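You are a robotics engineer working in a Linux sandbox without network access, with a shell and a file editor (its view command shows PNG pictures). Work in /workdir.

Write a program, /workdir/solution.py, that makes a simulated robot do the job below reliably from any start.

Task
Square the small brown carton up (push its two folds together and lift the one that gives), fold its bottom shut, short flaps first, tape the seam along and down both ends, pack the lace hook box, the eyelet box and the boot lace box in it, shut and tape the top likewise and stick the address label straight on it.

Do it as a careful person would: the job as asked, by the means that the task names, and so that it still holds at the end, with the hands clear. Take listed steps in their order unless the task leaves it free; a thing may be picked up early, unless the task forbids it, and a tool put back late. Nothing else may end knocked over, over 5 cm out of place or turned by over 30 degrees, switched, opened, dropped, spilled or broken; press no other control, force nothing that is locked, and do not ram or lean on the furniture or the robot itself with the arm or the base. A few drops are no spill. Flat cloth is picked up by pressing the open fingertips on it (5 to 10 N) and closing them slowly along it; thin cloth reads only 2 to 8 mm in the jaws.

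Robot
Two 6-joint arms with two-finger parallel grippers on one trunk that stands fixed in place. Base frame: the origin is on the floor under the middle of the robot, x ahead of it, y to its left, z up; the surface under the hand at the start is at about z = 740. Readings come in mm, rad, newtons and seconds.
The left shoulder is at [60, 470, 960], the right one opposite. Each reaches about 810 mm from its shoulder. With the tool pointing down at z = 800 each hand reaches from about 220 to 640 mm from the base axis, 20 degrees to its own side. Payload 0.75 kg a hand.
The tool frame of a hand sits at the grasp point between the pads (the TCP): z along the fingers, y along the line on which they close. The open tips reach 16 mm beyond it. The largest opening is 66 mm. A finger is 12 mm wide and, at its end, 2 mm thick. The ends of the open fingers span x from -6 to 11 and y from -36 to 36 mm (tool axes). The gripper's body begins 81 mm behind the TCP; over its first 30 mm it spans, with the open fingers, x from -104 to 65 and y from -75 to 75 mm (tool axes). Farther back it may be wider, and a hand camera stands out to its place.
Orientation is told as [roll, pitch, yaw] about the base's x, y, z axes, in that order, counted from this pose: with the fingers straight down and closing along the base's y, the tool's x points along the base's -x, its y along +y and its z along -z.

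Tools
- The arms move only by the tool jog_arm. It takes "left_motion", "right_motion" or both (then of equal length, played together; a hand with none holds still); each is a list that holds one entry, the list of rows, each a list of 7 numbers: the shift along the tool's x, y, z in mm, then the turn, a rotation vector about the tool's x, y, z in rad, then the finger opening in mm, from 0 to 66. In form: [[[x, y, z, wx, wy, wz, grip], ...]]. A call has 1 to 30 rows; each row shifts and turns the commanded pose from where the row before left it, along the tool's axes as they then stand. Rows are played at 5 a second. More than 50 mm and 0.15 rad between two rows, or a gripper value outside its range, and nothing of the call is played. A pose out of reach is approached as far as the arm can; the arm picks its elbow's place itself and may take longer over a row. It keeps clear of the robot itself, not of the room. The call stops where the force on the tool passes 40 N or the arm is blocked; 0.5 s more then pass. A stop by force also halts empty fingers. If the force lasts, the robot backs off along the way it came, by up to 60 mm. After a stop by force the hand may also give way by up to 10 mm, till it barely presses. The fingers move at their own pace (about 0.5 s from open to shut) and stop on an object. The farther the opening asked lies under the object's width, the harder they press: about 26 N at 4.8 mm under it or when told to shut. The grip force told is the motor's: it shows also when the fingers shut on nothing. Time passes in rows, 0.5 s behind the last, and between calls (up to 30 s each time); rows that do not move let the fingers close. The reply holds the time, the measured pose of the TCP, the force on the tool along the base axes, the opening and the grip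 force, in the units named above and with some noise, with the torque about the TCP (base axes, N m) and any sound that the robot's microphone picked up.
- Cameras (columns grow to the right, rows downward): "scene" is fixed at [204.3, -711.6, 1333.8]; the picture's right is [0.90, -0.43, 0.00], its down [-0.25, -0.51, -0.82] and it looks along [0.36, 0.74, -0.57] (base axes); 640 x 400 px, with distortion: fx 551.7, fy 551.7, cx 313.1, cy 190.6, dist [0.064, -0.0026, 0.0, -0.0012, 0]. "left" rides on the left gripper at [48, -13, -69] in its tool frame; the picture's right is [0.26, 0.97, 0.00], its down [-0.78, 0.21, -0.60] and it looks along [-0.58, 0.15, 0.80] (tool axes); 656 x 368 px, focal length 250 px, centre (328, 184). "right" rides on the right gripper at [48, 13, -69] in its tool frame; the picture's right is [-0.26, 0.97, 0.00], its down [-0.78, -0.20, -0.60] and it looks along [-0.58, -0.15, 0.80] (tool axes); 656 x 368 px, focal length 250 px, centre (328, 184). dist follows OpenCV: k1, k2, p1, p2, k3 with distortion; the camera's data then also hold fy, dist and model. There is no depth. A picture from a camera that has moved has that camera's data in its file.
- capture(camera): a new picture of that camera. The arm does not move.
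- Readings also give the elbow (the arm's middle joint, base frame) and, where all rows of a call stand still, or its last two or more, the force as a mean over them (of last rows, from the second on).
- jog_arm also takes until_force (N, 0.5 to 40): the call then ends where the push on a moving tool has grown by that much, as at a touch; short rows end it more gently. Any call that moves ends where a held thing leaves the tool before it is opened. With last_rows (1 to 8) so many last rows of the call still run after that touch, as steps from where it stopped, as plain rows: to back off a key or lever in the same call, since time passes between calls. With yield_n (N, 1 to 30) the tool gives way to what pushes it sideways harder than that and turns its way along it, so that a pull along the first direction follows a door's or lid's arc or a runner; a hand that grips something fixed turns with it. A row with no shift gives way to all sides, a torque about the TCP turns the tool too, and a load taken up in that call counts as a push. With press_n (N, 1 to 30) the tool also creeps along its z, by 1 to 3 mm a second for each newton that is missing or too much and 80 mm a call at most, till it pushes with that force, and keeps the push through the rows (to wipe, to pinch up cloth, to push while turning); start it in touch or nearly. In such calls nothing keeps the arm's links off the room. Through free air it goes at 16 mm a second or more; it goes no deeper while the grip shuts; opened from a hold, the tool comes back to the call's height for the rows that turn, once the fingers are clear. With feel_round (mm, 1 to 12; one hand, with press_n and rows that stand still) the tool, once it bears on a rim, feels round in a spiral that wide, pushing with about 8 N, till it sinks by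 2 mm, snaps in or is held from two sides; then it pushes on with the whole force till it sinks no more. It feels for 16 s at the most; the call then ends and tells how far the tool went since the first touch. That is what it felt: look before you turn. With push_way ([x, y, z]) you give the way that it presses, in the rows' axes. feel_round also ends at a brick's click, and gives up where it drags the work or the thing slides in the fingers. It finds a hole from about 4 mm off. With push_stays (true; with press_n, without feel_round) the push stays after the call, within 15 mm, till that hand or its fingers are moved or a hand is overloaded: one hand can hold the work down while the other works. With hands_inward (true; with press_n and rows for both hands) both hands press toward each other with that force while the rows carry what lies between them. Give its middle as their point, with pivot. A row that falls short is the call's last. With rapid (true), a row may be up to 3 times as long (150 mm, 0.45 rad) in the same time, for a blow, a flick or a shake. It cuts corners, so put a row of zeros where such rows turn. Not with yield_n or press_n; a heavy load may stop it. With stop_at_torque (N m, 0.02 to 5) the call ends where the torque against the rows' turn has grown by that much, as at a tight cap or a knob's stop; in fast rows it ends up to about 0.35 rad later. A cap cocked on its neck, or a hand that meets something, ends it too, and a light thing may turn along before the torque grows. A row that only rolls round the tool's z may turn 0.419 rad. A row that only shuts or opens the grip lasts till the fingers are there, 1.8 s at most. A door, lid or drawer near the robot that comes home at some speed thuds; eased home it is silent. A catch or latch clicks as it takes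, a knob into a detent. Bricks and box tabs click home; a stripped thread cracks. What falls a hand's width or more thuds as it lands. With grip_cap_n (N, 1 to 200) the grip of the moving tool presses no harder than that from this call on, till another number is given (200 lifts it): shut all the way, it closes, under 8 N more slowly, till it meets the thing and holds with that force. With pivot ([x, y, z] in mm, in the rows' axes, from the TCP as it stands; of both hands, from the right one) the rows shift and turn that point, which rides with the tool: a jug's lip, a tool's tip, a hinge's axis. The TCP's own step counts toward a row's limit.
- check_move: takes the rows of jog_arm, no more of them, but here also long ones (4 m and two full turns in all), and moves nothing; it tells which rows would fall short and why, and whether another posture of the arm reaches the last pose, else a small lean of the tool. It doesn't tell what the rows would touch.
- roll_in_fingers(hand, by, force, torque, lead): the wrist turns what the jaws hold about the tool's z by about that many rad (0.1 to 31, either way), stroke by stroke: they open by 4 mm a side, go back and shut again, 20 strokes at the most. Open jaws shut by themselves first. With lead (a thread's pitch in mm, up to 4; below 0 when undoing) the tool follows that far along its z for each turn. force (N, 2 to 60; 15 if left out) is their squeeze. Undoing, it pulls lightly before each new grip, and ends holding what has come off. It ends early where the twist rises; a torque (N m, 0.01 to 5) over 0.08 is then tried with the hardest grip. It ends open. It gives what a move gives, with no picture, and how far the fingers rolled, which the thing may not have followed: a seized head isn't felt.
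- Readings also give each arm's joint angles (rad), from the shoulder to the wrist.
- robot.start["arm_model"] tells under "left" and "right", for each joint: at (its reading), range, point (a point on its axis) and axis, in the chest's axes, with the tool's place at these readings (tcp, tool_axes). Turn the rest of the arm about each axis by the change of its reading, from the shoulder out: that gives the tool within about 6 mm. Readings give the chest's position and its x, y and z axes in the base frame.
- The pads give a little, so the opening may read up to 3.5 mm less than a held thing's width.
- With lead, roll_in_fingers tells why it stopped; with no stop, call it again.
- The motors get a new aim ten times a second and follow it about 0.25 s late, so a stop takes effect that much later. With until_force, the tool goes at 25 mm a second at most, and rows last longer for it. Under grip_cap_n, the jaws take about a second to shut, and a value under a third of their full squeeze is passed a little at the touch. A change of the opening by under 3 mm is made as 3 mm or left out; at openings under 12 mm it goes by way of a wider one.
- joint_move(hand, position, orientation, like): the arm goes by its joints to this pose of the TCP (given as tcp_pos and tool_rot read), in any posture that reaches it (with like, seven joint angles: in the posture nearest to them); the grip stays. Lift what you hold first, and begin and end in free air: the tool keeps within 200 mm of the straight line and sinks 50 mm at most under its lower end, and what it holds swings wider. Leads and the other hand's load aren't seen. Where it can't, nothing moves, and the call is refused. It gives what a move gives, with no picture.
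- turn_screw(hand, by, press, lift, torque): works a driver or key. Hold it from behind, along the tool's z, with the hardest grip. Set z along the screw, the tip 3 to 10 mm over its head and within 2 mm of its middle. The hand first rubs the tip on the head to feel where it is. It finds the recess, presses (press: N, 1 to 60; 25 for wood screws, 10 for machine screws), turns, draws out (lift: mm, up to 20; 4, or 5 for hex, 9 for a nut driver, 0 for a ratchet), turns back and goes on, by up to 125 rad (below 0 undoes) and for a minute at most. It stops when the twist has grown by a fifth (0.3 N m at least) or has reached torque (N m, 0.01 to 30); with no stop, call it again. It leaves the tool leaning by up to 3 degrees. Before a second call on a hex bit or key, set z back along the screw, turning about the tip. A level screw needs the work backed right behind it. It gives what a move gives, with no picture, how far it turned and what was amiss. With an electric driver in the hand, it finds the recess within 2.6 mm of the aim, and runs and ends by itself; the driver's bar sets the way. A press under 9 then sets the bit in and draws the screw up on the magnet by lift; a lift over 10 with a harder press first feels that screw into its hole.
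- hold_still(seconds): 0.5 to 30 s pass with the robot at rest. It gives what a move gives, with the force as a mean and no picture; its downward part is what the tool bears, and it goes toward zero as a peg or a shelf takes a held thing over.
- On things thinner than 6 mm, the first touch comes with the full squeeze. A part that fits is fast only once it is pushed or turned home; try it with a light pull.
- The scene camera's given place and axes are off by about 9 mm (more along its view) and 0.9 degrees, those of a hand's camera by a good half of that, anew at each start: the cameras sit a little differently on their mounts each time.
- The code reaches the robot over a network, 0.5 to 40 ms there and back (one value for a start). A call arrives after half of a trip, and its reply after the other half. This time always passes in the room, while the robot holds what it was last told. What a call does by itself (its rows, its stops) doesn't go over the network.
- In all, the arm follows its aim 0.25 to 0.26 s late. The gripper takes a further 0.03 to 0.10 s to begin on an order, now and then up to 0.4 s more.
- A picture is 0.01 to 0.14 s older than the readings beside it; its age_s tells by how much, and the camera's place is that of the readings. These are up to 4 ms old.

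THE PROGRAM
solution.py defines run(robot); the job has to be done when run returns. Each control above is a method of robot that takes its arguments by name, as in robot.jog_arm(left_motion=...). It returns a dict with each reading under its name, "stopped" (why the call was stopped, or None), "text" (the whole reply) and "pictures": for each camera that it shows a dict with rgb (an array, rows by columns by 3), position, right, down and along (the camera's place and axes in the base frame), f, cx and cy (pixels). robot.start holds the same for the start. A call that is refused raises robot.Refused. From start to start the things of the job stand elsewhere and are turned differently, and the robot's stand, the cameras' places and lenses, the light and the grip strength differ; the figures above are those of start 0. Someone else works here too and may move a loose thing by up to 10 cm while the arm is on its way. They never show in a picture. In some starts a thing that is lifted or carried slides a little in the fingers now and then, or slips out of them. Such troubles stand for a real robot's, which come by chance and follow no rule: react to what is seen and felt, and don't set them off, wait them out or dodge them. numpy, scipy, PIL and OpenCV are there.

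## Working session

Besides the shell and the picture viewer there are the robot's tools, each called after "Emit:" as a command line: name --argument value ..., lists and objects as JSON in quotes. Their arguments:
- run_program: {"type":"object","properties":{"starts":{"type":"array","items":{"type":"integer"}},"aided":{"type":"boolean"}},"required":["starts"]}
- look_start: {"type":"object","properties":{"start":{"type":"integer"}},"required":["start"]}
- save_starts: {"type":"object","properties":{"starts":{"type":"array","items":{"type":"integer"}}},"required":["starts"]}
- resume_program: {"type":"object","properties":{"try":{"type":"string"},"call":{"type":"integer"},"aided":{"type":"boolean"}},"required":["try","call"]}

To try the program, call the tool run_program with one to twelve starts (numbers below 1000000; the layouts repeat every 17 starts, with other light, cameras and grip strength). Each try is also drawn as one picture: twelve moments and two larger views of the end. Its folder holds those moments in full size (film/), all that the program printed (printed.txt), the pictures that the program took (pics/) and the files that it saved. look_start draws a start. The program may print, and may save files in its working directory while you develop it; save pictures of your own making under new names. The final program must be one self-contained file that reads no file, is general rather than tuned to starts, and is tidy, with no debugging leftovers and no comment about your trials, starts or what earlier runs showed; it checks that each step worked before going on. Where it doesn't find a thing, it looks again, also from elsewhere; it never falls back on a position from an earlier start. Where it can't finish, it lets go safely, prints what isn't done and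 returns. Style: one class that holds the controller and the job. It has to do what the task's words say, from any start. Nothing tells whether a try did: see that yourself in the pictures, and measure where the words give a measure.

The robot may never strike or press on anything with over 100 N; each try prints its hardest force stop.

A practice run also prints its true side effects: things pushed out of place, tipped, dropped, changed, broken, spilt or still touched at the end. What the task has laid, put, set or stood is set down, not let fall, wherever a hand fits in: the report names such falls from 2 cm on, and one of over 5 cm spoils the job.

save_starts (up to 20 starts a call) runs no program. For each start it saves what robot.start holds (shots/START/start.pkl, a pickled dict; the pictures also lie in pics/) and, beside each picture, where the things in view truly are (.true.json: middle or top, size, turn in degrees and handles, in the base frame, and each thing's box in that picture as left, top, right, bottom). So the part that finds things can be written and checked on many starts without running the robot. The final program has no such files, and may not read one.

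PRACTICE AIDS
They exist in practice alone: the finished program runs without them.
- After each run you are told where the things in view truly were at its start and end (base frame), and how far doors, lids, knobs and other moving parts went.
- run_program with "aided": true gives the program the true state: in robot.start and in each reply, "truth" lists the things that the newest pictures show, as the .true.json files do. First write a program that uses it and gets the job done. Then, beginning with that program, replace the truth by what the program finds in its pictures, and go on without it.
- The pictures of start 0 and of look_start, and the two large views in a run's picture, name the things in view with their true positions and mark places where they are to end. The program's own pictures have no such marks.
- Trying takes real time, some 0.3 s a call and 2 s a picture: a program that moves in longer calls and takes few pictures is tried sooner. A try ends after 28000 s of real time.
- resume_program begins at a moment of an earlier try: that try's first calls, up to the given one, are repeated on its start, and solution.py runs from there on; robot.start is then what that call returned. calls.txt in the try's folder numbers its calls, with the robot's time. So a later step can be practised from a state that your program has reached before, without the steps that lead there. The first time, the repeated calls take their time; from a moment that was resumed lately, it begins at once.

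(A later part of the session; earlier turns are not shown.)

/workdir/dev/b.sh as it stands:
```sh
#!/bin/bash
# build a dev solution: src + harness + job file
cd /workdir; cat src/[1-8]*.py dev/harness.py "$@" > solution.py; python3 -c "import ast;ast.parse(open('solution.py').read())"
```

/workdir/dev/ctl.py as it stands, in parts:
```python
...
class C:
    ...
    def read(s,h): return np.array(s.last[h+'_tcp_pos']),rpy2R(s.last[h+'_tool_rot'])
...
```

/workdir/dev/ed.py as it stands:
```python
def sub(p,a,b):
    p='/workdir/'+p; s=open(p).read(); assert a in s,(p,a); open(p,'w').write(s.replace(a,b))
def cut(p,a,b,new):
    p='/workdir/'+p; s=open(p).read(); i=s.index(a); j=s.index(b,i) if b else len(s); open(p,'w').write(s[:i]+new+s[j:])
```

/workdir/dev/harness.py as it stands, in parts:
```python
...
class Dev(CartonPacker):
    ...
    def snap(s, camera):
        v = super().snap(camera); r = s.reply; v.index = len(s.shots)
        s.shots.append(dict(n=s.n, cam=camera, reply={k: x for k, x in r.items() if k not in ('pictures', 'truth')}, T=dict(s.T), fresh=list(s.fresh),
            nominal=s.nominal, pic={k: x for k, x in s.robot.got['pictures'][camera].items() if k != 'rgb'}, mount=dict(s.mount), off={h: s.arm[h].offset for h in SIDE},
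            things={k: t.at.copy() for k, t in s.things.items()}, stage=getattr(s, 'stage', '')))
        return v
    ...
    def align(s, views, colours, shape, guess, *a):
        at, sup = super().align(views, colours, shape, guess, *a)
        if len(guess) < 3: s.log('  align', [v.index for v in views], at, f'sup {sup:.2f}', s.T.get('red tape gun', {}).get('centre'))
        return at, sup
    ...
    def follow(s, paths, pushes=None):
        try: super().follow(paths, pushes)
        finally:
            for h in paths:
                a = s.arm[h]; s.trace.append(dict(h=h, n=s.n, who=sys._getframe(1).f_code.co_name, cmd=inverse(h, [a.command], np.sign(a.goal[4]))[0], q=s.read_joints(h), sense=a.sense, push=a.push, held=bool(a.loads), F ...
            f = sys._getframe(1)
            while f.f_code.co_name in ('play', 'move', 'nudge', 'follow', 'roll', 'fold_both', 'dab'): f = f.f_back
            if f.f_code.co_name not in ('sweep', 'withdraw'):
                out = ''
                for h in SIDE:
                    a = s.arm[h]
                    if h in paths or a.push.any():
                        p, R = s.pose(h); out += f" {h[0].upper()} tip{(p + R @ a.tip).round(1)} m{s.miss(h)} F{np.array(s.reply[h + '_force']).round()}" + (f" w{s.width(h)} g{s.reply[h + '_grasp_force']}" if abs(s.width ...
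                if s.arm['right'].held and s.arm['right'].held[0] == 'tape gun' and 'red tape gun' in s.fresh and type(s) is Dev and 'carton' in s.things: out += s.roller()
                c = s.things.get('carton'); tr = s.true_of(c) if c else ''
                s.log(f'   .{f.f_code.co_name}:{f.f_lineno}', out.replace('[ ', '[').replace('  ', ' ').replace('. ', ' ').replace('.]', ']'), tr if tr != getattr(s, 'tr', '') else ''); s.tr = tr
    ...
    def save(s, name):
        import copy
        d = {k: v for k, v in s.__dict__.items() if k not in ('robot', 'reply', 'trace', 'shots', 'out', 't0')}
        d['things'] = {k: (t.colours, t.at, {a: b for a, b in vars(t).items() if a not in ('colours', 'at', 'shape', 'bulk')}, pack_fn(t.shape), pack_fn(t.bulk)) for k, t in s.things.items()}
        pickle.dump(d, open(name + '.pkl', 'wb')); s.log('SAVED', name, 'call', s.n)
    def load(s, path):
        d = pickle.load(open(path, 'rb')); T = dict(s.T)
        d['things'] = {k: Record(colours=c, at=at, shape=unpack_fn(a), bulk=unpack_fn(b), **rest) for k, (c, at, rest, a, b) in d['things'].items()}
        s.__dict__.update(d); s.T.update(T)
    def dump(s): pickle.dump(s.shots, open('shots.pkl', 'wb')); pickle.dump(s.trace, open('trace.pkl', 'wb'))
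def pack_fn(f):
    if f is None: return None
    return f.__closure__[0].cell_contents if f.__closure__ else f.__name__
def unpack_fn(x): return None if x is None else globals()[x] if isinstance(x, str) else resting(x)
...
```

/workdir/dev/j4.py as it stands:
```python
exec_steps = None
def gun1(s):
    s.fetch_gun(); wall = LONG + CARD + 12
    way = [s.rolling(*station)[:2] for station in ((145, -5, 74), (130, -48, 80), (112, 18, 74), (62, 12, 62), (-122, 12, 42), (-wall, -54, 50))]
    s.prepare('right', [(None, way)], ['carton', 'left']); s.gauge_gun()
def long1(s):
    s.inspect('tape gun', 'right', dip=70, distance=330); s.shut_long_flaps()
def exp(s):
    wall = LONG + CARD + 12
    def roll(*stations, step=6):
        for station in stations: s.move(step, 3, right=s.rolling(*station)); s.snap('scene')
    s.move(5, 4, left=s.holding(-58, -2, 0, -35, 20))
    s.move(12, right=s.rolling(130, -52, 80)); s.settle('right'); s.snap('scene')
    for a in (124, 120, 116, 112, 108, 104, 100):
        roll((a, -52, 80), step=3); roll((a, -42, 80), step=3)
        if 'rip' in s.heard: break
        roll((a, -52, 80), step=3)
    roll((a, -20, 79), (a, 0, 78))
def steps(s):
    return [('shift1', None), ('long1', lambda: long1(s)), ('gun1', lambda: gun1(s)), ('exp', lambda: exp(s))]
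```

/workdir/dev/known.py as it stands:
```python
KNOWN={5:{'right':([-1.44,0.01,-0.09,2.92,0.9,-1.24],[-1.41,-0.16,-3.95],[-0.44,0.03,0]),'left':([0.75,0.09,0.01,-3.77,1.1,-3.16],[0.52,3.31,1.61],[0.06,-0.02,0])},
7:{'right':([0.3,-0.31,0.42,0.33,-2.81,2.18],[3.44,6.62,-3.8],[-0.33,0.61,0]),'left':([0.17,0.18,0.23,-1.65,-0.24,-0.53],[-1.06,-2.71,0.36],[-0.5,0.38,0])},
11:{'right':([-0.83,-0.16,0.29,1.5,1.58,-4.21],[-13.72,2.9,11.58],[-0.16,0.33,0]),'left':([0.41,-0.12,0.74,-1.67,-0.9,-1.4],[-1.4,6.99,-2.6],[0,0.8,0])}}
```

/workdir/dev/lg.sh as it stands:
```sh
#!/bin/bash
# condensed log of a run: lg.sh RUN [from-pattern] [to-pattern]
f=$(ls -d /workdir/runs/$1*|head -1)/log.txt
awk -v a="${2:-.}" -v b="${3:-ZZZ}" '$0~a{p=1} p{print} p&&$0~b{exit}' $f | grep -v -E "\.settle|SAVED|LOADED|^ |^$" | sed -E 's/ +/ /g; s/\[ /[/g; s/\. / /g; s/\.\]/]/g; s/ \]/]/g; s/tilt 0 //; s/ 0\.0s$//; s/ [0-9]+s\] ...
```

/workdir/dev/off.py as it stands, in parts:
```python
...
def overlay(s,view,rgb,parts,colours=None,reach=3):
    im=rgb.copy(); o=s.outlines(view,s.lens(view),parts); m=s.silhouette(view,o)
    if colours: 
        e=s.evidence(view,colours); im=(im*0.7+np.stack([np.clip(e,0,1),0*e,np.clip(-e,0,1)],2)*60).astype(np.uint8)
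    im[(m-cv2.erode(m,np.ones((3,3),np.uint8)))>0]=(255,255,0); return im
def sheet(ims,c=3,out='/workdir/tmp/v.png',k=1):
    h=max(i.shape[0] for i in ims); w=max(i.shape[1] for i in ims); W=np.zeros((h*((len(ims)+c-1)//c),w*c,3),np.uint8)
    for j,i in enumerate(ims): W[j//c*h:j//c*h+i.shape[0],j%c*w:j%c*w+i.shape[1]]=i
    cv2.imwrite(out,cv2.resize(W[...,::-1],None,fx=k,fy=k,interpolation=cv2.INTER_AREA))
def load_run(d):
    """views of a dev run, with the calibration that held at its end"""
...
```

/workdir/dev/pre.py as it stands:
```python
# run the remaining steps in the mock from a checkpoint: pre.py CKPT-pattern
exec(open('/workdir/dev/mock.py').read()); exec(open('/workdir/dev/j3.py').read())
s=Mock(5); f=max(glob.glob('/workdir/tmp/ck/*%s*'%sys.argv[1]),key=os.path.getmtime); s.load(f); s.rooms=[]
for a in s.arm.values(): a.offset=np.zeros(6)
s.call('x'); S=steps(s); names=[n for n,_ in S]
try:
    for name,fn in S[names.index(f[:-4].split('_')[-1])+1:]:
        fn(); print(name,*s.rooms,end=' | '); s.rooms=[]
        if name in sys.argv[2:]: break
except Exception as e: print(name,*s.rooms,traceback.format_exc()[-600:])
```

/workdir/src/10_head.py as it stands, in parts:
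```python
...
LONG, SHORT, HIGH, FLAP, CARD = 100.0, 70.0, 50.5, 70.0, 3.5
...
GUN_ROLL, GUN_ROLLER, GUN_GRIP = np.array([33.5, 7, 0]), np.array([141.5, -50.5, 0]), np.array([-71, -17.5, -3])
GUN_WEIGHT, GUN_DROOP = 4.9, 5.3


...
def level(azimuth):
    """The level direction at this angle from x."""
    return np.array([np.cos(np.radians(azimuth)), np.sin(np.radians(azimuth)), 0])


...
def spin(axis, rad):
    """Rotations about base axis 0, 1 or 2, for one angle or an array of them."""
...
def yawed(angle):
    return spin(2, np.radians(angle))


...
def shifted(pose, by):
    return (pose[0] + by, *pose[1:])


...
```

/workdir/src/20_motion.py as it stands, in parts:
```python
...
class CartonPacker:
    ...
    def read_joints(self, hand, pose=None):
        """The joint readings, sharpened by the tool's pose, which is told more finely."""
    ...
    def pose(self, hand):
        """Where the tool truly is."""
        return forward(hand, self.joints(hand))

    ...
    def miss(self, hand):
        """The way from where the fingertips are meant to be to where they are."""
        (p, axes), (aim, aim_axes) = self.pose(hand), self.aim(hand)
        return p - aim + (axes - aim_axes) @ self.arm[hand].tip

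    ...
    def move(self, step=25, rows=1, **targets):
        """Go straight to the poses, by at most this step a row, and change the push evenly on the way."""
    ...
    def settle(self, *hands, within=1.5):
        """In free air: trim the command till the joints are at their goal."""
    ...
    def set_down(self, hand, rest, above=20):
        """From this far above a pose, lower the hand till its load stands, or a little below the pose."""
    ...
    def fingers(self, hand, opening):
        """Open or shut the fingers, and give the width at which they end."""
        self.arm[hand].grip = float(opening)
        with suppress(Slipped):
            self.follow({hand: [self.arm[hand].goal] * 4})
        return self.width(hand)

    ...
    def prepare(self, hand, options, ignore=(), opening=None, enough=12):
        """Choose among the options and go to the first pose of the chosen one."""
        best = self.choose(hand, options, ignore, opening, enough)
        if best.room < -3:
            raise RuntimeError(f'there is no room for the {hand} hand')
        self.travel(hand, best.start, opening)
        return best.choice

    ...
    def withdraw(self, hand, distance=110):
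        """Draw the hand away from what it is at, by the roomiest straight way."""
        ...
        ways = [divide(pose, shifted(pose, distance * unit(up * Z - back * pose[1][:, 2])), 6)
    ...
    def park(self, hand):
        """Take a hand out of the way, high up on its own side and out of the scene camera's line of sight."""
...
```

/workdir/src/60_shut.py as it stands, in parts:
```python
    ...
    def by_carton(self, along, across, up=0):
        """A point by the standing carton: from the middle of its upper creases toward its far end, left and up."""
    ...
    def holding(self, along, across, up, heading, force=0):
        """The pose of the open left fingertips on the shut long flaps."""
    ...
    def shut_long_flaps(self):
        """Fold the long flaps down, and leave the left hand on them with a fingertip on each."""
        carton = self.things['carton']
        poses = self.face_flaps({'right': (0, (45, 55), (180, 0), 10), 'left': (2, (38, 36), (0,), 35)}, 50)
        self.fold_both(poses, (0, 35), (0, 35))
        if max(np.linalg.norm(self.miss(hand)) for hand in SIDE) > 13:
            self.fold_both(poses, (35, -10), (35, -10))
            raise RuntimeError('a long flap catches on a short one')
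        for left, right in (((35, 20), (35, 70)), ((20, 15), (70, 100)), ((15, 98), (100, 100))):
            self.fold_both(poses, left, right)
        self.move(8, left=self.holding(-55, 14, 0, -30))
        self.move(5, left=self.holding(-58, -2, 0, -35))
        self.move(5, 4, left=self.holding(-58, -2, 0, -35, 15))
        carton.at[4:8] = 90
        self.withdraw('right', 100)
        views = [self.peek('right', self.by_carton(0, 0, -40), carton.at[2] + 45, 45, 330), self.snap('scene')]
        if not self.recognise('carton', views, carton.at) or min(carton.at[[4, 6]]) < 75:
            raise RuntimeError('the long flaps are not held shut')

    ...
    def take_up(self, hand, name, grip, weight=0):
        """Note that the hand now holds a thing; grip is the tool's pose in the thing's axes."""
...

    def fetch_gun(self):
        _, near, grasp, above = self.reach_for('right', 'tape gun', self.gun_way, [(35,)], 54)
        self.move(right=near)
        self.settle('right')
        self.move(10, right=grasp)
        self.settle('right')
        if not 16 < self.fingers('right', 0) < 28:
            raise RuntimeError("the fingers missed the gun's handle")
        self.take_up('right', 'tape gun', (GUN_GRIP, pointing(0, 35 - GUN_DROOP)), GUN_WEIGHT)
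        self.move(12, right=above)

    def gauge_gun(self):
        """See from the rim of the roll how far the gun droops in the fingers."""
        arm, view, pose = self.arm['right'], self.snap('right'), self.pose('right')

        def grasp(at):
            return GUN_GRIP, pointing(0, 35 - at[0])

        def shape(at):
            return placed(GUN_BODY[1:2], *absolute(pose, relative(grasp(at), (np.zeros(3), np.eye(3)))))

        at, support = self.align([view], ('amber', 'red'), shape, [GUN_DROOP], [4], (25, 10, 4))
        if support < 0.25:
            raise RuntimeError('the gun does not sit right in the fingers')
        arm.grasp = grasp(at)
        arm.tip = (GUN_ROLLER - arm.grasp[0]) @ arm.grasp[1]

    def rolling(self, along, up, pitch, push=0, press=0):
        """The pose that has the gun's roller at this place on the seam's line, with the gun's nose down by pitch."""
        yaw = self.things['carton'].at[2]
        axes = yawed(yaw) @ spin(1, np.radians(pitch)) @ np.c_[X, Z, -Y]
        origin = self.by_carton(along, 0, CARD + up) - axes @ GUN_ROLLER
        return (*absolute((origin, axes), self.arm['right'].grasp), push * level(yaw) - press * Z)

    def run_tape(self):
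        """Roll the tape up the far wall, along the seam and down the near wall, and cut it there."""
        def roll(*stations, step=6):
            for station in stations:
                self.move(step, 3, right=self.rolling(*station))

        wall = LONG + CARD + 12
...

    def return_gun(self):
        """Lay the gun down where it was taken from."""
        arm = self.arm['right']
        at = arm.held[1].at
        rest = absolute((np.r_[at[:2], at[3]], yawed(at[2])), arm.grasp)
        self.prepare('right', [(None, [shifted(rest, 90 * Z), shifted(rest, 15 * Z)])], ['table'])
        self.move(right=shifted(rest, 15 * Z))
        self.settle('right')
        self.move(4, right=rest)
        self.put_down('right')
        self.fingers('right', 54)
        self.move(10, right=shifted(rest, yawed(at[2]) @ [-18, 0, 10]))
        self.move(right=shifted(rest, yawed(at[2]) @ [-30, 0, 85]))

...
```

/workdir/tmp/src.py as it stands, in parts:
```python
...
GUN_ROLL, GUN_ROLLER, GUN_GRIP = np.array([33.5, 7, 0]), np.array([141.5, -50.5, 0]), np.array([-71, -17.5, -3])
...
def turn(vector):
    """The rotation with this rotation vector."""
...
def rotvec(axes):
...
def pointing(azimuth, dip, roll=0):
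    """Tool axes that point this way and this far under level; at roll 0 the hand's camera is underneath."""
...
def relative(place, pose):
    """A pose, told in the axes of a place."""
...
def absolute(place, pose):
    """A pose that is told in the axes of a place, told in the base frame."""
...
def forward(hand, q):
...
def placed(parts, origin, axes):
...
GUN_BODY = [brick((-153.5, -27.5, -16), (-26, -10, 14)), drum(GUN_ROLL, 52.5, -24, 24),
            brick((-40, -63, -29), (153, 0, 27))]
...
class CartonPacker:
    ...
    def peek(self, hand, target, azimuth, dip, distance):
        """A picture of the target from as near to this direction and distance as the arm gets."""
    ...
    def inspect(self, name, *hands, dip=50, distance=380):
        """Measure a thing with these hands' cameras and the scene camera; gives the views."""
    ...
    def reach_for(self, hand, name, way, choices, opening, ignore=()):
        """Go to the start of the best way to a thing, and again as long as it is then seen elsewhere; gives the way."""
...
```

Emit:
resume_program --try "073_start5" --call 268 --aided true

```text
start 5: the program ran to its end; ended at 640 s after 34 calls; force stops 0; side effects: findings back bottom is still touched; findings front bottom is still touched; tape gun is still touched; picture: runs/076_start5/film.png
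truly, at the start (base frame, mm): small brown carton middle [405.0, -157.0, 742.0], turned -93.0 degrees; lace hook box middle [316.0, 203.0, 766.0], turned -86.0 degrees; small brown carton inside top [361.0, -155.0, 813.0], turned -93.0 degrees; eyelet box middle [321.0, 117.0, 765.0], turned -86.0 degrees; boot lace box middle [327.0, 33.0, 764.0], turned -86.0 degrees; address label middle [461.0, 171.0, 815.0], turned -101.0 degrees; small brown carton back wall middle [398.0, -297.0, 751.0], turned to 178.0 degrees (shut 90.0, open 0.0); small brown carton left wall middle [407.0, -127.0, 748.0], turned to 2.0 degrees (shut 90.0, open 0.0); small brown carton left bottom flap middle [325.0, -122.0, 748.0], turned to 0.0 degrees (shut 90.0, open 0.0); small brown carton front bottom flap middle [319.0, -152.0, 742.0], turned to 0.0 degrees (shut 90.0, open 0.0); small brown carton back bottom flap middle [312.0, -292.0, 751.0], turned to 0.0 degrees (shut 90.0, open 0.0); small brown carton right wall middle [396.0, -327.0, 744.0], turned to 2.0 degrees (shut 90.0, open 0.0); small brown carton right bottom flap middle [314.0, -322.0, 744.0], turned to -0.0 degrees (shut 90.0, open 0.0); small brown carton left top flap middle [489.0, -131.0, 748.0], turned to 0.0 degrees (shut 90.0, open 0.0); small brown carton front top flap middle [492.0, -162.0, 742.0], turned to 0.0 degrees (shut 90.0, open 0.0); small brown carton back top flap middle [484.0, -301.0, 751.0], turned to 0.0 degrees (shut 90.0, open 0.0)
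truly, at the end (base frame, mm): small brown carton middle [334.0, -123.0, 861.0], turned -147.0 degrees; lace hook box middle [316.0, 203.0, 766.0], turned -86.0 degrees; small brown carton inside top [373.0, -183.0, 906.0], turned -147.0 degrees; eyelet box middle [321.0, 117.0, 765.0], turned -86.0 degrees; boot lace box middle [327.0, 33.0, 764.0], turned -86.0 degrees; address label middle [461.0, 171.0, 815.0], turned -101.0 degrees; small brown carton right bottom flap middle [316.0, -222.0, 907.0], turned to 92.1 degrees (shut 90.0, open 0.0); small brown carton back bottom flap middle [388.0, -217.0, 912.0], turned to 90.4 degrees (shut 90.0, open 0.0); small brown carton front bottom flap middle [353.0, -153.0, 912.0], turned to 90.4 degrees (shut 90.0, open 0.0); small brown carton right wall middle [285.0, -241.0, 861.0], turned to 87.5 degrees (shut 90.0, open 0.0); red tape gun middle [497.0, -99.0, 1063.0], turned 36.0 degrees; small brown carton back wall middle [407.0, -247.0, 861.0], turned to 92.5 degrees (shut 90.0, open 0.0); small brown carton right top flap middle [285.0, -241.0, 779.0], turned to -0.0 degrees (shut 90.0, open 0.0); small brown carton back top flap middle [407.0, -246.0, 775.0], turned to 0.6 degrees (shut 90.0, open 0.0); goods board middle [321.0, 119.0, 744.0], turned -86.0 degrees; carton leaflet middle [741.0, -184.0, 873.0], turned -81.0 degrees
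truly, parts that move: small brown carton back wall turns from 90 (shut) to 0 (open) degrees: 178 at the start, 92.5 to 178 on the way, 92.5 at the end; small brown carton left wall turns from 90 (shut) to 0 (open) degrees: 2 at the start, 2 to 87.5 on the way, 87.5 at the end; small brown carton left bottom flap turns from 90 (shut) to 0 (open) degrees: 0 at the start, 0 to 92.4 on the way, 92.4 at the end; small brown carton front bottom flap turns from 90 (shut) to 0 (open) degrees: 0 at the start, 0 to 90.4 on the way, 90.4 at the end; small brown carton back bottom flap turns from 90 (shut) to 0 (open) degrees: 0 at the start, -4.6 to 90.4 on the way, 90.4 at the end; small brown carton right wall turns from 90 (shut) to 0 (open) degrees: 2 at the start, 2 to 87.5 on the way, 87.5 at the end; small brown carton right bottom flap turns from 90 (shut) to 0 (open) degrees: -0 at the start, -0 to 92.1 on the way, 92.1 at the end; small brown carton left top flap turns from 90 (shut) to 0 (open) degrees: 0 at the start, 0 to 0 on the way, -0 at the end
EXC , s.n)
    ~~~~~~~~~~~^^^^^^^^^^^^^^^^^^^^^^^^^^^^^^
AttributeError: Can't get local object 'resting.<locals>.<lambda>'
```

```bash
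cd /workdir; python3 - <<'EOF'
exec(open('/workdir/dev/ed.py').read())
sub('dev/harness.py',"pickle.dump(d, open(name + '.pkl', 'wb'));","""d['arm'] = {h: Record(**{**vars(a), 'held': a.held and (a.held[0], Record(**{**vars(a.held[1]), 'shape': pack_fn(a.held[1].shape), 'bulk': pack_fn(a.held[1].bulk)}))}) for h, a in s.arm.items()}
        pickle.dump(d, open(name + '.pkl', 'wb'));""")
sub('dev/harness.py',"        s.__dict__.update(d); s.T.update(T)","""        for a in d['arm'].values():
            if a.held: a.held[1].shape, a.held[1].bulk = unpack_fn(a.held[1].shape), unpack_fn(a.held[1].bulk)
        s.__dict__.update(d); s.T.update(T)""")
EOF
ls -t tmp/ck | head -3; find tmp/ck -size -2 -delete; grep SAVED runs/076_start5/log.txt; W=200 dev/lg.sh 076 | tail -22; dev/b.sh dev/j3.py dev/j4.py
```

```text
640.0_3324_-1122_gun1.pkl
612.7_3323_-3458_long1.pkl
877.6_3773_-1831_pack0.pkl
[288 613s] SAVED /workdir/tmp/ck/612.7_3323_-3458_long1 call 288
    pickle.dump(d, open(name + '.pkl', 'wb')); s.log('SAVED', name, 'call', s.n)
[272] choose right 180 room 62 [8 22 80 40 98 64]
[273] choose left 0 room 51 [73 22 82 -29 28 37]
[275] .face_flaps:1219 L tip[295.5 -125.6 961.3] m[2.4 1.2 -1.7] F[-5 14 1] R tip[424.1 -257.6 962.2] m[0.9 0.4 0.6] F[3 -1 5] 
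[277] .shut_long_flaps:1281 L tip[313.9 -165 957.8] m[-3.3 -1.1 3.7] F[-9 21 -0] R tip[402.8 -226 956.3] m[5.6 -7.7 1.6] F[17 -2 2] TRUE [370.2 -187 861] -147.0 tilt 90 W 87.2 {leftB: 92, frontB: 31, 
[278] .shut_long_flaps:1286 L tip[308.6 -153.2 961] m[-1.6 -0.3 0.5] F[6 -18 0] R tip[389.7 -205.5 939.6] m[2.7 -2.9 7.4] F[11 0 9] w50.6 g0.3 TRUE [369.3 -184.9 861] -147.0 tilt 90 W 87.3 {leftB: 92,
[279] .shut_long_flaps:1286 L tip[305.6 -149.4 961] m[-2 -0.4 -0.9] F[6 -18 -1] R tip[386.2 -198.8 915.4] m[1.4 0.4 5.6] F[3 -1 14] w50.6 g0.9 TRUE [370.5 -184.8 861] -147.0 tilt 90 W 87.5 {leftB: 92,
[280] .shut_long_flaps:1286 L tip[327.8 -185.9 925.2] m[-1.4 -3.7 12.9] F[-3 6 7] R tip[386.9 -200 915.2] m[2.1 -0.8 5.4] F[3 -3 13] w50.7 g1.0 TRUE [370.5 -185.8 861] -147.0 tilt 90 W 87.5 {leftB: 92
[281] .shut_long_flaps:1287 L tip[316.3 -205.4 923.3] m[1.7 -0.8 8.2] F[-10 16 4] TRUE [369.5 -184.8 861] -147.0 tilt 90 W 87.5 {leftB: 92, frontB: 84, backB: 90, rightB: 92}
[282] .shut_long_flaps:1288 L tip[320.4 -220.2 924] m[0.6 -0.1 8.9] F[-13 20 4] TRUE [369.5 -184.8 861] -147.0 tilt 90 W 87.5 {leftB: 92, frontB: 85, backB: 90, rightB: 92}
[283] .shut_long_flaps:1289 L tip[320.8 -220.6 917.1] m[0.9 -0.4 2.1] F[-0 1 18] TRUE [369.5 -184.8 861] -147.0 tilt 90 W 87.5 {leftB: 92, frontB: 90, backB: 90, rightB: 92}
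[287] measure carton [2, 3] from [367.5 -183.8 33.2 86.8 90 90 90 90] to [366 -181 33.8 86.6 107.2 111.3 104 90] sup 0.89 sh 0.99 TRUE [370.5 -184.8 861] -147.0 tilt 90 W 87.5 {leftB: 92, frontB: 90, 
[288] ===== gun1
[288] choose right (35,) room 11 [-19 7 161 -12 -44 3]
[292] measure tape gun [4] from [472.2 -544.3 -8.7 769] to [471.2 -542.3 -8.4 769] sup 0.46 sh 0.91 TRUE [472.0, -548.0, 769.0] -10.0 tilt 0
[293] .fetch_gun:1327 L tip[321.1 -220.7 917.2] m[1.2 -0.6 2.1] F[0 0 18] R tip[392.7 -549.8 763.5] m[0.1 -1.4 -0.3] F[-4 -1 9] TRUE [370.5 -184.8 861] -147.0 tilt 90 W 87.5 {leftB: 92, frontB: 90, ba
[294] .fetch_gun:1329 L tip[321.2 -220.8 917.2] m[1.3 -0.6 2.2] F[0 2 18] R tip[410.5 -551.4 752.8] m[0.1 -0.4 -1] F[-5 2 7] 
[295] .fingers:465 L tip[321.2 -220.8 917.2] m[1.3 -0.6 2.2] F[0 1 17] R tip[410.6 -551.4 752.3] m[0.1 -0.4 -1.5] F[-6 -0 5] w21.8 g32.9 
[296] .fetch_gun:1334 L tip[321.2 -221 917.3] m[1.4 -0.8 2.2] F[-0 0 19] R tip[410.1 -549.9 842.2] m[-0.3 1 -1.6] F[6 -2 -17] w21.7 g33.2 ROLLER[-38 -489.2 -73.2] turned[-1 -0.5 -0.2] axle[4.5 57.1] 
[301] align [5] [4.6] sup 0.31 [497.0, -99.0, 1063.0]
[302] EXC Traceback (most recent call last):
AttributeError: Cant get local object resting.<locals>.<lambda>
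[302] END real 110
```

Emit:
resume_program --try "076_start5" --call 288 --aided true

```text
start 5: the program ran to its end; ended at 674 s after 65 calls; force stops 0; side effects: findings back bottom is still touched; findings front bottom is still touched; tape gun is still touched; picture: runs/077_start5/film.png
truly, at the start (base frame, mm): small brown carton middle [405.0, -157.0, 742.0], turned -93.0 degrees; lace hook box middle [316.0, 203.0, 766.0], turned -86.0 degrees; small brown carton inside top [361.0, -155.0, 813.0], turned -93.0 degrees; eyelet box middle [321.0, 117.0, 765.0], turned -86.0 degrees; boot lace box middle [327.0, 33.0, 764.0], turned -86.0 degrees; address label middle [461.0, 171.0, 815.0], turned -101.0 degrees; small brown carton back wall middle [398.0, -297.0, 751.0], turned to 178.0 degrees (shut 90.0, open 0.0); small brown carton left wall middle [407.0, -127.0, 748.0], turned to 2.0 degrees (shut 90.0, open 0.0); small brown carton left bottom flap middle [325.0, -122.0, 748.0], turned to 0.0 degrees (shut 90.0, open 0.0); small brown carton front bottom flap middle [319.0, -152.0, 742.0], turned to 0.0 degrees (shut 90.0, open 0.0); small brown carton back bottom flap middle [312.0, -292.0, 751.0], turned to 0.0 degrees (shut 90.0, open 0.0); small brown carton right wall middle [396.0, -327.0, 744.0], turned to 2.0 degrees (shut 90.0, open 0.0); small brown carton right bottom flap middle [314.0, -322.0, 744.0], turned to -0.0 degrees (shut 90.0, open 0.0); small brown carton left top flap middle [489.0, -131.0, 748.0], turned to 0.0 degrees (shut 90.0, open 0.0); small brown carton front top flap middle [492.0, -162.0, 742.0], turned to 0.0 degrees (shut 90.0, open 0.0); small brown carton back top flap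 middle [484.0, -301.0, 751.0], turned to 0.0 degrees (shut 90.0, open 0.0)
truly, at the end (base frame, mm): small brown carton middle [333.0, -123.0, 861.0], turned -147.0 degrees; lace hook box middle [316.0, 203.0, 766.0], turned -86.0 degrees; small brown carton inside top [372.0, -183.0, 906.0], turned -147.0 degrees; eyelet box middle [321.0, 117.0, 765.0], turned -86.0 degrees; boot lace box middle [327.0, 33.0, 764.0], turned -86.0 degrees; address label middle [461.0, 171.0, 815.0], turned -101.0 degrees; small brown carton right bottom flap middle [315.0, -222.0, 907.0], turned to 92.1 degrees (shut 90.0, open 0.0); small brown carton front bottom flap middle [353.0, -153.0, 912.0], turned to 90.4 degrees (shut 90.0, open 0.0); small brown carton back bottom flap middle [387.0, -217.0, 912.0], turned to 90.2 degrees (shut 90.0, open 0.0); small brown carton right wall middle [285.0, -241.0, 861.0], turned to 87.5 degrees (shut 90.0, open 0.0); red tape gun middle [471.0, -116.0, 1071.0], turned 42.0 degrees; small brown carton back wall middle [407.0, -247.0, 861.0], turned to 92.5 degrees (shut 90.0, open 0.0); small brown carton right top flap middle [285.0, -241.0, 779.0], turned to -0.0 degrees (shut 90.0, open 0.0); small brown carton back top flap middle [407.0, -246.0, 775.0], turned to 0.5 degrees (shut 90.0, open 0.0); goods board middle [321.0, 119.0, 744.0], turned -86.0 degrees; carton leaflet middle [741.0, -184.0, 873.0], turned -81.0 degrees
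truly, parts that move: small brown carton back wall turns from 90 (shut) to 0 (open) degrees: 178 at the start, 92.5 to 178 on the way, 92.5 at the end; small brown carton left wall turns from 90 (shut) to 0 (open) degrees: 2 at the start, 2 to 87.5 on the way, 87.5 at the end; small brown carton left bottom flap turns from 90 (shut) to 0 (open) degrees: 0 at the start, 0 to 92.4 on the way, 92.4 at the end; small brown carton front bottom flap turns from 90 (shut) to 0 (open) degrees: 0 at the start, 0 to 90.4 on the way, 90.4 at the end; small brown carton back bottom flap turns from 90 (shut) to 0 (open) degrees: 0 at the start, -4.6 to 90.4 on the way, 90.2 at the end; small brown carton right wall turns from 90 (shut) to 0 (open) degrees: 2 at the start, 2 to 87.5 on the way, 87.5 at the end; small brown carton right bottom flap turns from 90 (shut) to 0 (open) degrees: -0 at the start, -0 to 92.1 on the way, 92.1 at the end; small brown carton left top flap turns from 90 (shut) to 0 (open) degrees: 0 at the start, 0 to 0 on the way, -0 at the end
```

```bash
cd /workdir; cat > dev/rl.sh <<'EOF'
#!/bin/bash
# roller-only log
W=400 /workdir/dev/lg.sh "$@" | sed -E 's/L tip\[[^]]*\] m(\[[^]]*\]) F\[[^]]*\]/L\1/; s/R tip\[[^]]*\]/R/; s/ g[0-9.]+//; s/ tilt 90//; s/\{.*//; s/jog_arm //; s/\] \[[-0-9. ]*\] \[[-0-9. ]*\]$/]/' | cut -c1-200
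EOF
chmod +x dev/rl.sh; dev/rl.sh 077 align; grep SAVED runs/077*/log.txt
```

```text
[301] align [1] [3.9] sup 0.40 [497.0, -99.0, 1062.0]
[302] ===== exp
[303] .exp:1768 L[0.7 3.1 2.1] ROLLER[143.8 3 -1.5] turned[-0.4 1.6 -0] axle[1.6 -0.1] 
[304] .exp:1769 L[0.5 3.2 2.1] R m[-4.2 0.2 -1.1] F[-17 -10 -13] w21.7 ROLLER[125.7 9.7 -52.3] turned[-0.2 1.8 0.1] axle[1.6 -1.8] 
[309] .exp:1771 L[0.4 3.2 2.1] R m[-0.5 2.1 -0.9] F[24 15 5] w21.7 ROLLER[125.2 9.7 -52.6] turned[1.2 1.7 0.3] axle[-0.3 -2.2] 
[311] .exp:1771 L[0.4 3.2 2.1] R m[0.9 1.1 1.9] F[-20 -11 -14] w21.7 ROLLER[126.3 8.4 -39.8] turned[0.4 1.8 0.3] axle[1 -1.9] 
[313] .exp:1773 L[0.2 3.3 2.1] R m[-0.1 2 -0.7] F[24 15 5] w21.7 ROLLER[123.4 9.3 -51.5] turned[0.7 1.7 -0.3] axle[0.6 -2] 
[315] .exp:1771 L[0.2 3.3 2.1] R m[-0.1 2.1 -0.9] F[22 14 5] w21.7 ROLLER[120.7 8.3 -52.7] turned[-0.7 1.8 0.1] axle[2 -1.9] 
[317] .exp:1771 L[0.1 3.3 2.1] R m[0.6 1.3 2.4] F[-19 -12 -15] w21.7 ROLLER[120.9 9 -38.7] turned[1.5 1.7 0.2] axle[-0.3 -2.1] 
[319] .exp:1773 L[0 3.5 2.1] R m[0.4 2.2 -0.3] F[23 14 5] w21.7 ROLLER[120.6 8.7 -51.5] turned[0.5 1.6 -0.1] axle[0.6 -2] 
[321] .exp:1771 L[-0.1 3.5 2.1] R m[-0 2.8 -0.6] F[22 13 4] w21.7 ROLLER[116.2 9.2 -51.5] turned[0.6 1.6 -0.1] axle[0.6 -2] 
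[323] .exp:1771 L[-0.1 3.5 2.1] R m[0.3 1.9 2.3] F[-18 -11 -14] w21.7 ROLLER[117.7 8 -38.8] turned[-0.2 1.7 0.3] axle[1 -1.9] 
[325] .exp:1773 L[-0.4 3.4 2.2] R m[0.8 1.7 -0.9] F[23 14 6] w21.7 ROLLER[118 7.7 -52.7] turned[-0.9 1.8 0.2] axle[2 -1.9] 
[327] .exp:1771 L[-0.5 3.4 2.2] R m[3.4 3.3 0.2] F[23 14 4] w21.7 ROLLER[116.9 7.8 -50.9] turned[0.4 1.7 0.2] axle[1.1 -1.9] 
[329] .exp:1771 L[-0.5 3.4 2.2] R m[4 2.5 3.4] F[-18 -10 -14] w21.7 ROLLER[115.1 7.1 -37.9] turned[0.3 1.7 -0.3] axle[1 -1.8] 
[331] .exp:1773 L[-0.6 3.4 2.2] R m[3.6 2.4 0.9] F[23 13 3] w21.7 ROLLER[116.3 7.7 -50.8] turned[-0 1.8 0.1] axle[1 -1.9] 
[333] .exp:1771 L[-0.7 3.4 2.2] R m[6.2 4.3 1.4] F[24 14 4] w21.7 ROLLER[116.8 7.7 -50.2] turned[-0 1.8 0.4] axle[1.5 -1.8] 
[335] .exp:1771 L[-0.7 3.5 2.2] R m[6.1 3.1 4.2] F[-14 -9 -13] w21.7 ROLLER[115.5 7 -37.3] turned[0.5 1.7 0.3] axle[1.4 -1.7] 
[337] .exp:1773 L[-0.7 3.5 2.2] R m[5.5 3.2 0.4] F[23 14 4] w21.7 ROLLER[115.3 7.6 -51.1] turned[1.4 1.7 0.4] axle[0.2 -2] 
[339] .exp:1771 L[-0.7 3.5 2.2] R m[7.4 3.9 1.1] F[24 14 3] w21.7 ROLLER[116 6.9 -50.4] turned[1.2 1.7 0.8] axle[0.6 -1.9] TRUE [369.5 -184.8 861] -147.0 W 87.5 
[341] .exp:1771 L[-0.7 3.4 2.3] R m[7.6 3.4 3.3] F[-13 -8 -13] w21.7 ROLLER[118.1 6.1 -37.7] turned[0.9 1.9 1.6] axle[1 -1.9] 
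[343] .exp:1773 L[-0.7 3.5 2.3] R m[7.8 3.4 2.3] F[24 14 4] w21.7 ROLLER[115.5 6.1 -49.4] turned[1.1 1.8 0.8] axle[0.6 -1.9] 
[345] !! [heard: rip]
[345] .exp:1771 L[-0.7 3.4 2.3] R m[9 4.3 2.5] F[23 14 3] w21.8 ROLLER[115.9 6 -49.7] turned[1.1 1.7 1.5] axle[0.9 -1.8] TRUE [369.5 -184.8 862] -147.0 W 87.5 
[347] .exp:1771 L[-0.7 3.2 2.4] R m[9 3.4 3.4] F[-13 -7 -13] w21.8 ROLLER[116.9 4.1 -38.9] turned[-0.9 1.6 1.7] axle[2.7 -1.2] TRUE [369.5 -185.8 862] -147.0 W 87.5 
[349] !! [heard: rip]
[349] .exp:1774 L[-0.8 3.2 2.6] R m[7.6 2.5 1.7] F[4 3 -12] w21.8 ROLLER[116.9 6 -18.1] turned[1.1 1.9 2] axle[0.7 -1.9] TRUE [368.5 -185.8 862] -147.0 W 87.5 
[351] !! [heard: rip]
[351] .exp:1774 L[-0.7 3.2 2.4] R m[2.8 1.9 5.9] F[10 6 -2] w21.8 ROLLER[108.8 6.6 7] turned[1.5 1.6 1.4] axle[-0.3 -2.1] TRUE [369.5 -184.8 861] -147.0 W 87.5 
[353] END real 113
[302 640s] SAVED /workdir/tmp/ck/639.6_3327_-1119_gun1 call 302
[353 674s] SAVED /workdir/tmp/ck/674.1_3292_-1299_exp call 353
```

```bash
cd /workdir; cat dev/known.py; grep -n KNOWN -A4 dev/ctl.py | head -12; grep -h calibrate runs/065_start5/log.txt | cut -c1-700; cat dev/off.py dev/g1.py
```

```text
KNOWN={5:{'right':([-1.44,0.01,-0.09,2.92,0.9,-1.24],[-1.41,-0.16,-3.95],[-0.44,0.03,0]),'left':([0.75,0.09,0.01,-3.77,1.1,-3.16],[0.52,3.31,1.61],[0.06,-0.02,0])},
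7:{'right':([0.3,-0.31,0.42,0.33,-2.81,2.18],[3.44,6.62,-3.8],[-0.33,0.61,0]),'left':([0.17,0.18,0.23,-1.65,-0.24,-0.53],[-1.06,-2.71,0.36],[-0.5,0.38,0])},
11:{'right':([-0.83,-0.16,0.29,1.5,1.58,-4.21],[-13.72,2.9,11.58],[-0.16,0.33,0]),'left':([0.41,-0.12,0.74,-1.67,-0.9,-1.4],[-1.4,6.99,-2.6],[0,0.8,0])}}
22:        s.off={h:np.radians(KNOWN[start][h][0]) for h in SG}; s.K=KNOWN[start]
23-        s.cmd={h:s.read(h) for h in SG}; s.goal={h:s.q(h) for h in SG}
24-        s.lag={h:np.zeros(6) for h in SG}; s.bias={h:np.zeros(6) for h in SG}; s.grip={h:66. for h in SG}
25-    def save(s,name):
26-        pickle.dump({k:v for k,v in s.__dict__.items() if k not in('r','last','pics','log')},open(name+'.pkl','wb')); print('SAVED',name,'call',s.n)
[84 208s] calibrate 0.94 [ 401.  -153.9  -93.3    2. ] TRUE [ 405. -157.  742.] -93.0 tilt 0 W 2.0 {} {'left': array([ 1.1,  0.5, -0.3, -3.8,  1. , -3. ]), 'right': array([-0.8,  0. ,  0. ,  2.9,  0.9, -1.1])} {'scene': array([ 3.3,  4.8, -5.1,  0.7, -0. , -0.4]), 'left': array([ 2.5,  3. ,  2.4,  0.1, -0.2,  0.1]), 'right': array([ 0.8, -1.6, -1.7, -0.6, -0.5, -0. ])}
import pickle,glob,time,sys,numpy as np,cv2
np.set_printoptions(precision=1,suppress=True,linewidth=220)
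src=''.join(open(f).read() for f in sorted(glob.glob('/workdir/src/[1-8]*.py')))
exec(compile(src,'SRC','exec'),globals())
class Replay:
    class Refused(Exception): pass
    def __init__(s,start): s.start=start
    def capture(s,camera): return s.next
def replay(s,reply):
    s.robot.next=reply; return s.snap(next(iter(reply['pictures'])))
def overlay(s,view,rgb,parts,colours=None,reach=3):
    im=rgb.copy(); o=s.outlines(view,s.lens(view),parts); m=s.silhouette(view,o)
    if colours: 
        e=s.evidence(view,colours); im=(im*0.7+np.stack([np.clip(e,0,1),0*e,np.clip(-e,0,1)],2)*60).astype(np.uint8)
    im[(m-cv2.erode(m,np.ones((3,3),np.uint8)))>0]=(255,255,0); return im
def sheet(ims,c=3,out='/workdir/tmp/v.png',k=1):
    h=max(i.shape[0] for i in ims); w=max(i.shape[1] for i in ims); W=np.zeros((h*((len(ims)+c-1)//c),w*c,3),np.uint8)
    for j,i in enumerate(ims): W[j//c*h:j//c*h+i.shape[0],j%c*w:j%c*w+i.shape[1]]=i
    cv2.imwrite(out,cv2.resize(W[...,::-1],None,fx=k,fy=k,interpolation=cv2.INTER_AREA))
def load_run(d):
    """views of a dev run, with the calibration that held at its end"""
    S=pickle.load(open(d+'/shots.pkl','rb')); F=sorted(glob.glob(d+'/pics/*.png'),key=lambda f:int(f.split('/')[-1].split('_')[0]))[-len(S):]
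    s=CartonPacker(Replay(S[0]['reply'])); s.nominal=S[-1]['nominal']; s.mount=S[-1]['mount']; V=[]
    for h in SIDE: s.arm[h].offset=S[-1]['off'][h]
    for x,f in zip(S,F):
        assert x['cam'] in f.split('/')[-1],(x['cam'],f)
        rgb=cv2.imread(f)[...,::-1].copy(); s.reply=x['reply']; v=replay(s,{'pictures':{x['cam']:{**x['pic'],'rgb':rgb}}}); v.rgb=rgb; v.T=x['T']; v.shot=x; V.append(v)
    return s,V
def classes(v):
    pal={'mat':(60,140,90),'card':(190,140,80),'white':(230,230,230),'red':(255,0,0),'amber':(255,150,0),'yellow':(255,255,0),'green':(0,255,0),'blue':(0,0,255),'cloth':(255,0,255)}
    k=np.argmin([np.min([np.linalg.norm(v.chroma-np.float32(c),axis=2) for c in cs],0) for cs in COLOURS.values()],0)
    return (np.array([pal.get(n,(0,255,255)) for n in COLOURS])[k]*np.clip((v.bright-32)/22,0,1)[...,None]).astype(np.uint8)
exec(open('/workdir/dev/off.py').read())
s,V=load_run(glob.glob('/workdir/runs/%s*'%sys.argv[1])[0]); v=V[int(sys.argv[2])]; s.reply=v.shot['reply']; pose=s.pose('right')
shape=lambda at:placed(GUN_BODY[1:2],*absolute(pose,relative((GUN_GRIP,pointing(0,35-at[0])),(np.zeros(3),np.eye(3)))))
for g in (0,5.3,10,14): print(s.align([v],('amber','red'),shape,[g],[4],(25,10,4)))
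```

```bash
cd /workdir; cat > dev/g2.py <<'EOF'
exec(open('/workdir/dev/off.py').read()); exec(open('/workdir/dev/known.py').read())
ims=[]
for r in sys.argv[1:]:
    d=glob.glob('/workdir/runs/%s*'%r)[0]; s,V=load_run(d)
    for v in V:
        g=v.T.get('red tape gun')
        if v.camera!='right' or not g or g['centre'][2]<900 or 'red tape gun' not in v.shot['fresh']: continue
        s.reply=v.shot['reply']; pose=s.pose('right')
        tp,tR=forward('right',s.read_joints('right')+np.radians(KNOWN[5]['right'][0])) if d.endswith('t5') else pose
        c=np.array(g['centre'],float); dd=np.array(g['handles'][0])-c; G0=tR@pointing(0,30).T
        def f(w):
            G=turn(w)@G0; y=np.radians(g['yaw']); return np.r_[(G@[-93.4,-17.5,0]-dd)/.5,(np.degrees(np.arccos(G[2,2]))-g['tilt'])/.3,(G[1,0]*np.cos(y)-G[0,0]*np.sin(y))/(.005*np.hypot(G[0,0],G[1,0])+1e-3)]
        G=turn(least_squares(f,np.zeros(3)).x)@G0; gp,gR=relative((c,G),(tp,tR))
        shape=lambda at:placed(GUN_BODY[1:2],*absolute(pose,relative((GUN_GRIP,pointing(0,35-at[0])),(np.zeros(3),np.eye(3)))))
        at,sup=s.align([v],('amber','red'),shape,[5.3],[4],(25,10,4))
        print(r,v.shot['n'],'grip',gp,'turn',np.degrees(rotvec(gR@pointing(0,35).T)),'gauge',at,round(sup,2),'roller in tool',(GUN_ROLLER-gp)@gR,'believed',(GUN_ROLLER-GUN_GRIP)@pointing(0,35-at[0]))
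        ims.append(overlay(s,v,v.rgb,placed(GUN_BODY[1:2],*absolute(pose,relative((gp,gR),(np.zeros(3),np.eye(3)))))))
sheet(ims[:2],2)
EOF
python3 dev/g2.py 074 075 076 077
```

```text
074 298 grip [-70.6 -17.6  -3.7] turn [ 1.8 -5.7  0.4] gauge [3.5] 0.3 roller in tool [-107.8  -34.5  182.4] believed [-113.5  -33.   179.7]
075 305 grip [-69.  -18.2  -3. ] turn [-0.2 -5.1  0.9] gauge [4.] 0.46 roller in tool [-107.   -35.4  180.7] believed [-112.   -33.   180.6]
076 301 grip [-69.9 -17.9  -3.9] turn [ 2.2 -5.9  0.2] gauge [4.4] 0.3 roller in tool [-107.3  -33.6  182. ] believed [-110.6  -33.   181.5]
077 301 grip [-71.3 -17.5  -3.3] turn [ 1.  -5.6  0.4] gauge [4.1] 0.38 roller in tool [-107.8  -34.5  183.2] believed [-111.7  -33.   180.8]
```

View /workdir/tmp/v.png

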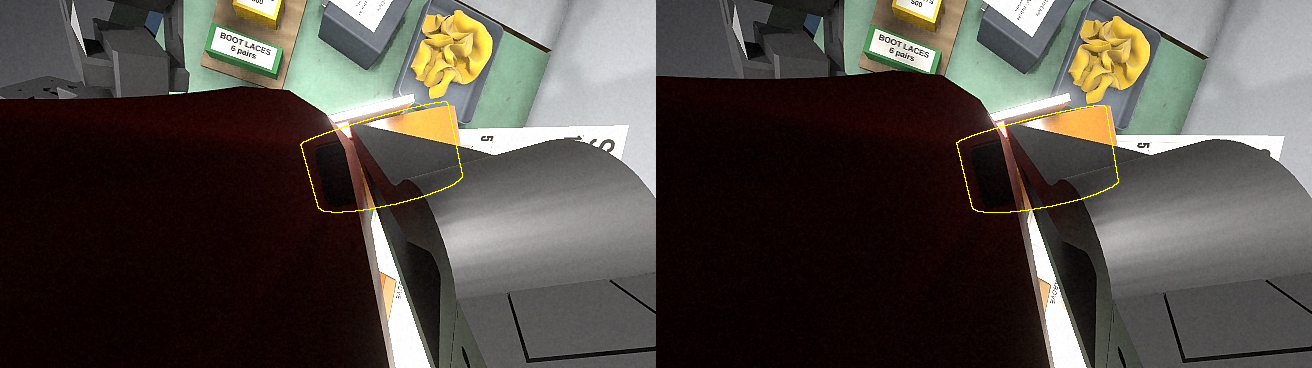

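```bash
cd /workdir; python3 - <<'EOF'
exec(open('/workdir/dev/ed.py').read())
cut('src/60_shut.py','    def fetch_gun(self):','    def return_gun(self):','''    def fetch_gun(self):
        """Take the gun and bring it to the carton's far end."""
        arm = self.arm['right']
        _, near, grasp, above = self.reach_for('right', 'tape gun', self.gun_way, [(35,)], 54)
        self.move(right=near)
        self.settle('right')
        self.move(10, right=grasp)
        self.settle('right')
        if not 16 < self.fingers('right', 0) < 28:
            raise RuntimeError("the fingers missed the gun's handle")
        self.take_up('right', 'tape gun', (GUN_GRIP, pointing(0, 35 - GUN_DROOP)), GUN_WEIGHT)
        lying = self.gauge_gun(0)
        self.move(12, right=above)
        self.prepare('right', [(None, self.taping_way())], ['carton', 'left'])
        droop = self.gauge_gun(lying + GUN_DROOP) - lying
        arm.grasp = GUN_GRIP, pointing(0, 35 - droop)
        arm.tip = (GUN_ROLLER - GUN_GRIP) @ arm.grasp[1]

    def gauge_gun(self, guess):
        """See from the rim of the roll by what angle the gun seems to droop in the fingers."""
        view, pose = self.snap('right'), self.pose('right')

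        def shape(at):
            return placed(GUN_BODY[1:2], *absolute(pose, relative((GUN_GRIP, pointing(0, 35 - at[0])), (0 * Z, np.eye(3)))))

        at, support = self.align([view], ('amber', 'red'), shape, [guess], [4], (25, 10, 4))
        if support < 0.15 or abs(at[0] - guess) > 6:
            raise RuntimeError('the gun does not sit right in the fingers')
        return at[0]

    def rolling(self, along, up, pitch, push=0, press=0):
        """The pose that has the gun's roller at this place on the seam's line, with the gun's nose down by pitch."""
        yaw = self.things['carton'].at[2]
        axes = yawed(yaw) @ spin(1, np.radians(pitch)) @ np.c_[X, Z, -Y]
        origin = self.by_carton(along, 0, CARD + up) - axes @ GUN_ROLLER
        return (*absolute((origin, axes), self.arm['right'].grasp), push * level(yaw) - press * Z)

    def taping_way(self):
        stations = (145, -5, 74), (130, -52, 80), (112, 14, 74), (62, 12, 62), (-WALL, 12, 42), (-WALL, -54, 50)
        return [self.rolling(*station)[:2] for station in stations]

    def roll(self, *stations, step=6):
        for station in stations:
            self.move(step, 3, right=self.rolling(*station))

    def bear_on_wall(self, *station):
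        """Press the roller on an end wall, and take the carton, which slides easily, to be where the roller finds it."""
        carton = self.things['carton']
        self.roll(station, step=4)
        along = level(carton.at[2])
        carton.at[:2] += self.miss('right') @ along * along[:2]

    def run_tape(self):
        """Roll the tape up the far wall, along the seam and down the near wall, and cut it there."""
        self.move(12, right=self.rolling(WALL + 14, -56, 80))
        self.settle('right')
        self.heard = ''
        for i, push in enumerate((3, 5, 6, 7, 8, 9, 10)):
            self.bear_on_wall(WALL, 2 * i - 56, 80, -push)
            if 'rip' in self.heard:
                break
        else:
            raise RuntimeError('the tape did not stick')
        self.bear_on_wall(WALL, -12, 78, -push)
        self.roll((WALL - 3, 7, 75, -4), (LONG - 2, 11, 72), (88, 12, 68, 0, 5), (62, 12, 62, 0, 15), step=4)
        if self.miss('right')[2] < -13:
            raise RuntimeError('the roller did not get onto the top')
        for station in ((-64, 0, 14, -35), (-68, 68, 19, -35), (-40, 70, 25, 0), (0, 55, 20, 0)):
            self.move(12, left=self.holding(*station))
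        self.move(6, left=self.holding(0, 55, 0, 0, 18))
        self.roll((-20, 12, 55, 0, 15), (-85, 12, 46, 0, 15), step=8)
        self.roll((-LONG, 10, 44, 0, 3), (-WALL, 7, 42), (-WALL - 2, -8, 42), step=4)
        self.bear_on_wall(-WALL, -16, 42, 5)
        self.roll((-WALL, -20, 42, 7), (-WALL, -52, 42, 7))
        for pitch in (50, 58, 66):
            if 'snap' not in self.heard:
                self.roll((-WALL, -55, pitch, 7), step=5)
        cut = 'snap' in self.heard
        self.roll((-WALL - 20, -55, 55), (-WALL - 20, 45, 55), step=12)
        self.move(6, left=self.holding(0, 55, 12, 0))
        self.withdraw('left')
        if not cut:
            raise RuntimeError('the tape was not cut')

''')
sub('src/60_shut.py',"self.holding(-58, -2, 0, -35, 15)","self.holding(-58, -2, 0, -35, 20)")
sub('src/60_shut.py',"""        self.move(right=shifted(rest, 15 * Z))
        self.settle('right')
        self.move(4, right=rest)
""","""        self.set_down('right', rest, 24)
""")
sub('src/10_head.py',"GUN_WEIGHT, GUN_DROOP = 4.9, 5.3\n","GUN_WEIGHT, GUN_DROOP = 4.9, 5.5\nWALL = LONG + CARD + 12  # from the carton's middle to the roller's axle, with the roller on an end wall\n")
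sub('dev/harness.py',"('play', 'move', 'nudge', 'follow', 'roll', 'fold_both', 'dab')","('play', 'move', 'nudge', 'follow', 'roll', 'fold_both', 'dab', 'bear_on_wall')")
sub('dev/harness.py',"        try: super().follow(paths, pushes)\n","        try:\n            super().follow(paths, pushes)\n            if getattr(s, 'watch', 0) and s.arm['right'].held and s.arm['right'].push.any(): s.snap('scene')\n")
EOF
cat > dev/j4.py <<'EOF'
def gun1(s):
    s.move(5, 4, left=s.holding(-58, -2, 0, -35, 20)); s.fetch_gun()
def run1(s):
    s.watch = 0; s.run_tape(); s.watch = 0
def look(s):
    s.return_gun(); s.park('left'); s.inspect('carton', 'right', 'left', dip=35); c = s.things['carton']
    s.peek('right', s.by_carton(0, 0), c.at[2], 75, 280); s.peek('right', s.by_carton(-LONG, 0, -25), c.at[2] + 30, 30, 230); s.park('right')
    s.peek('left', s.by_carton(LONG, 0, -25), c.at[2] + 210, 35, 230); s.park('left')
def steps(s):
    return [('long1', None), ('gun1', lambda: gun1(s)), ('run1', lambda: run1(s)), ('tape1', lambda: look(s))]
EOF
dev/b.sh dev/j3.py dev/j4.py; python3 - <<'EOF'
import re
s=open('/workdir/dev/pre.py').read().replace("exec(open('/workdir/dev/j3.py').read())","exec(open('/workdir/dev/j3.py').read()); exec(open(os.environ['J']).read() if 'J' in os.environ else '')"); open('/workdir/dev/pre.py','w').write(s)
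EOF
J=/workdir/dev/j4.py python3 dev/pre.py long1
```

```text
gun1 | run1 | tape1 | 
```

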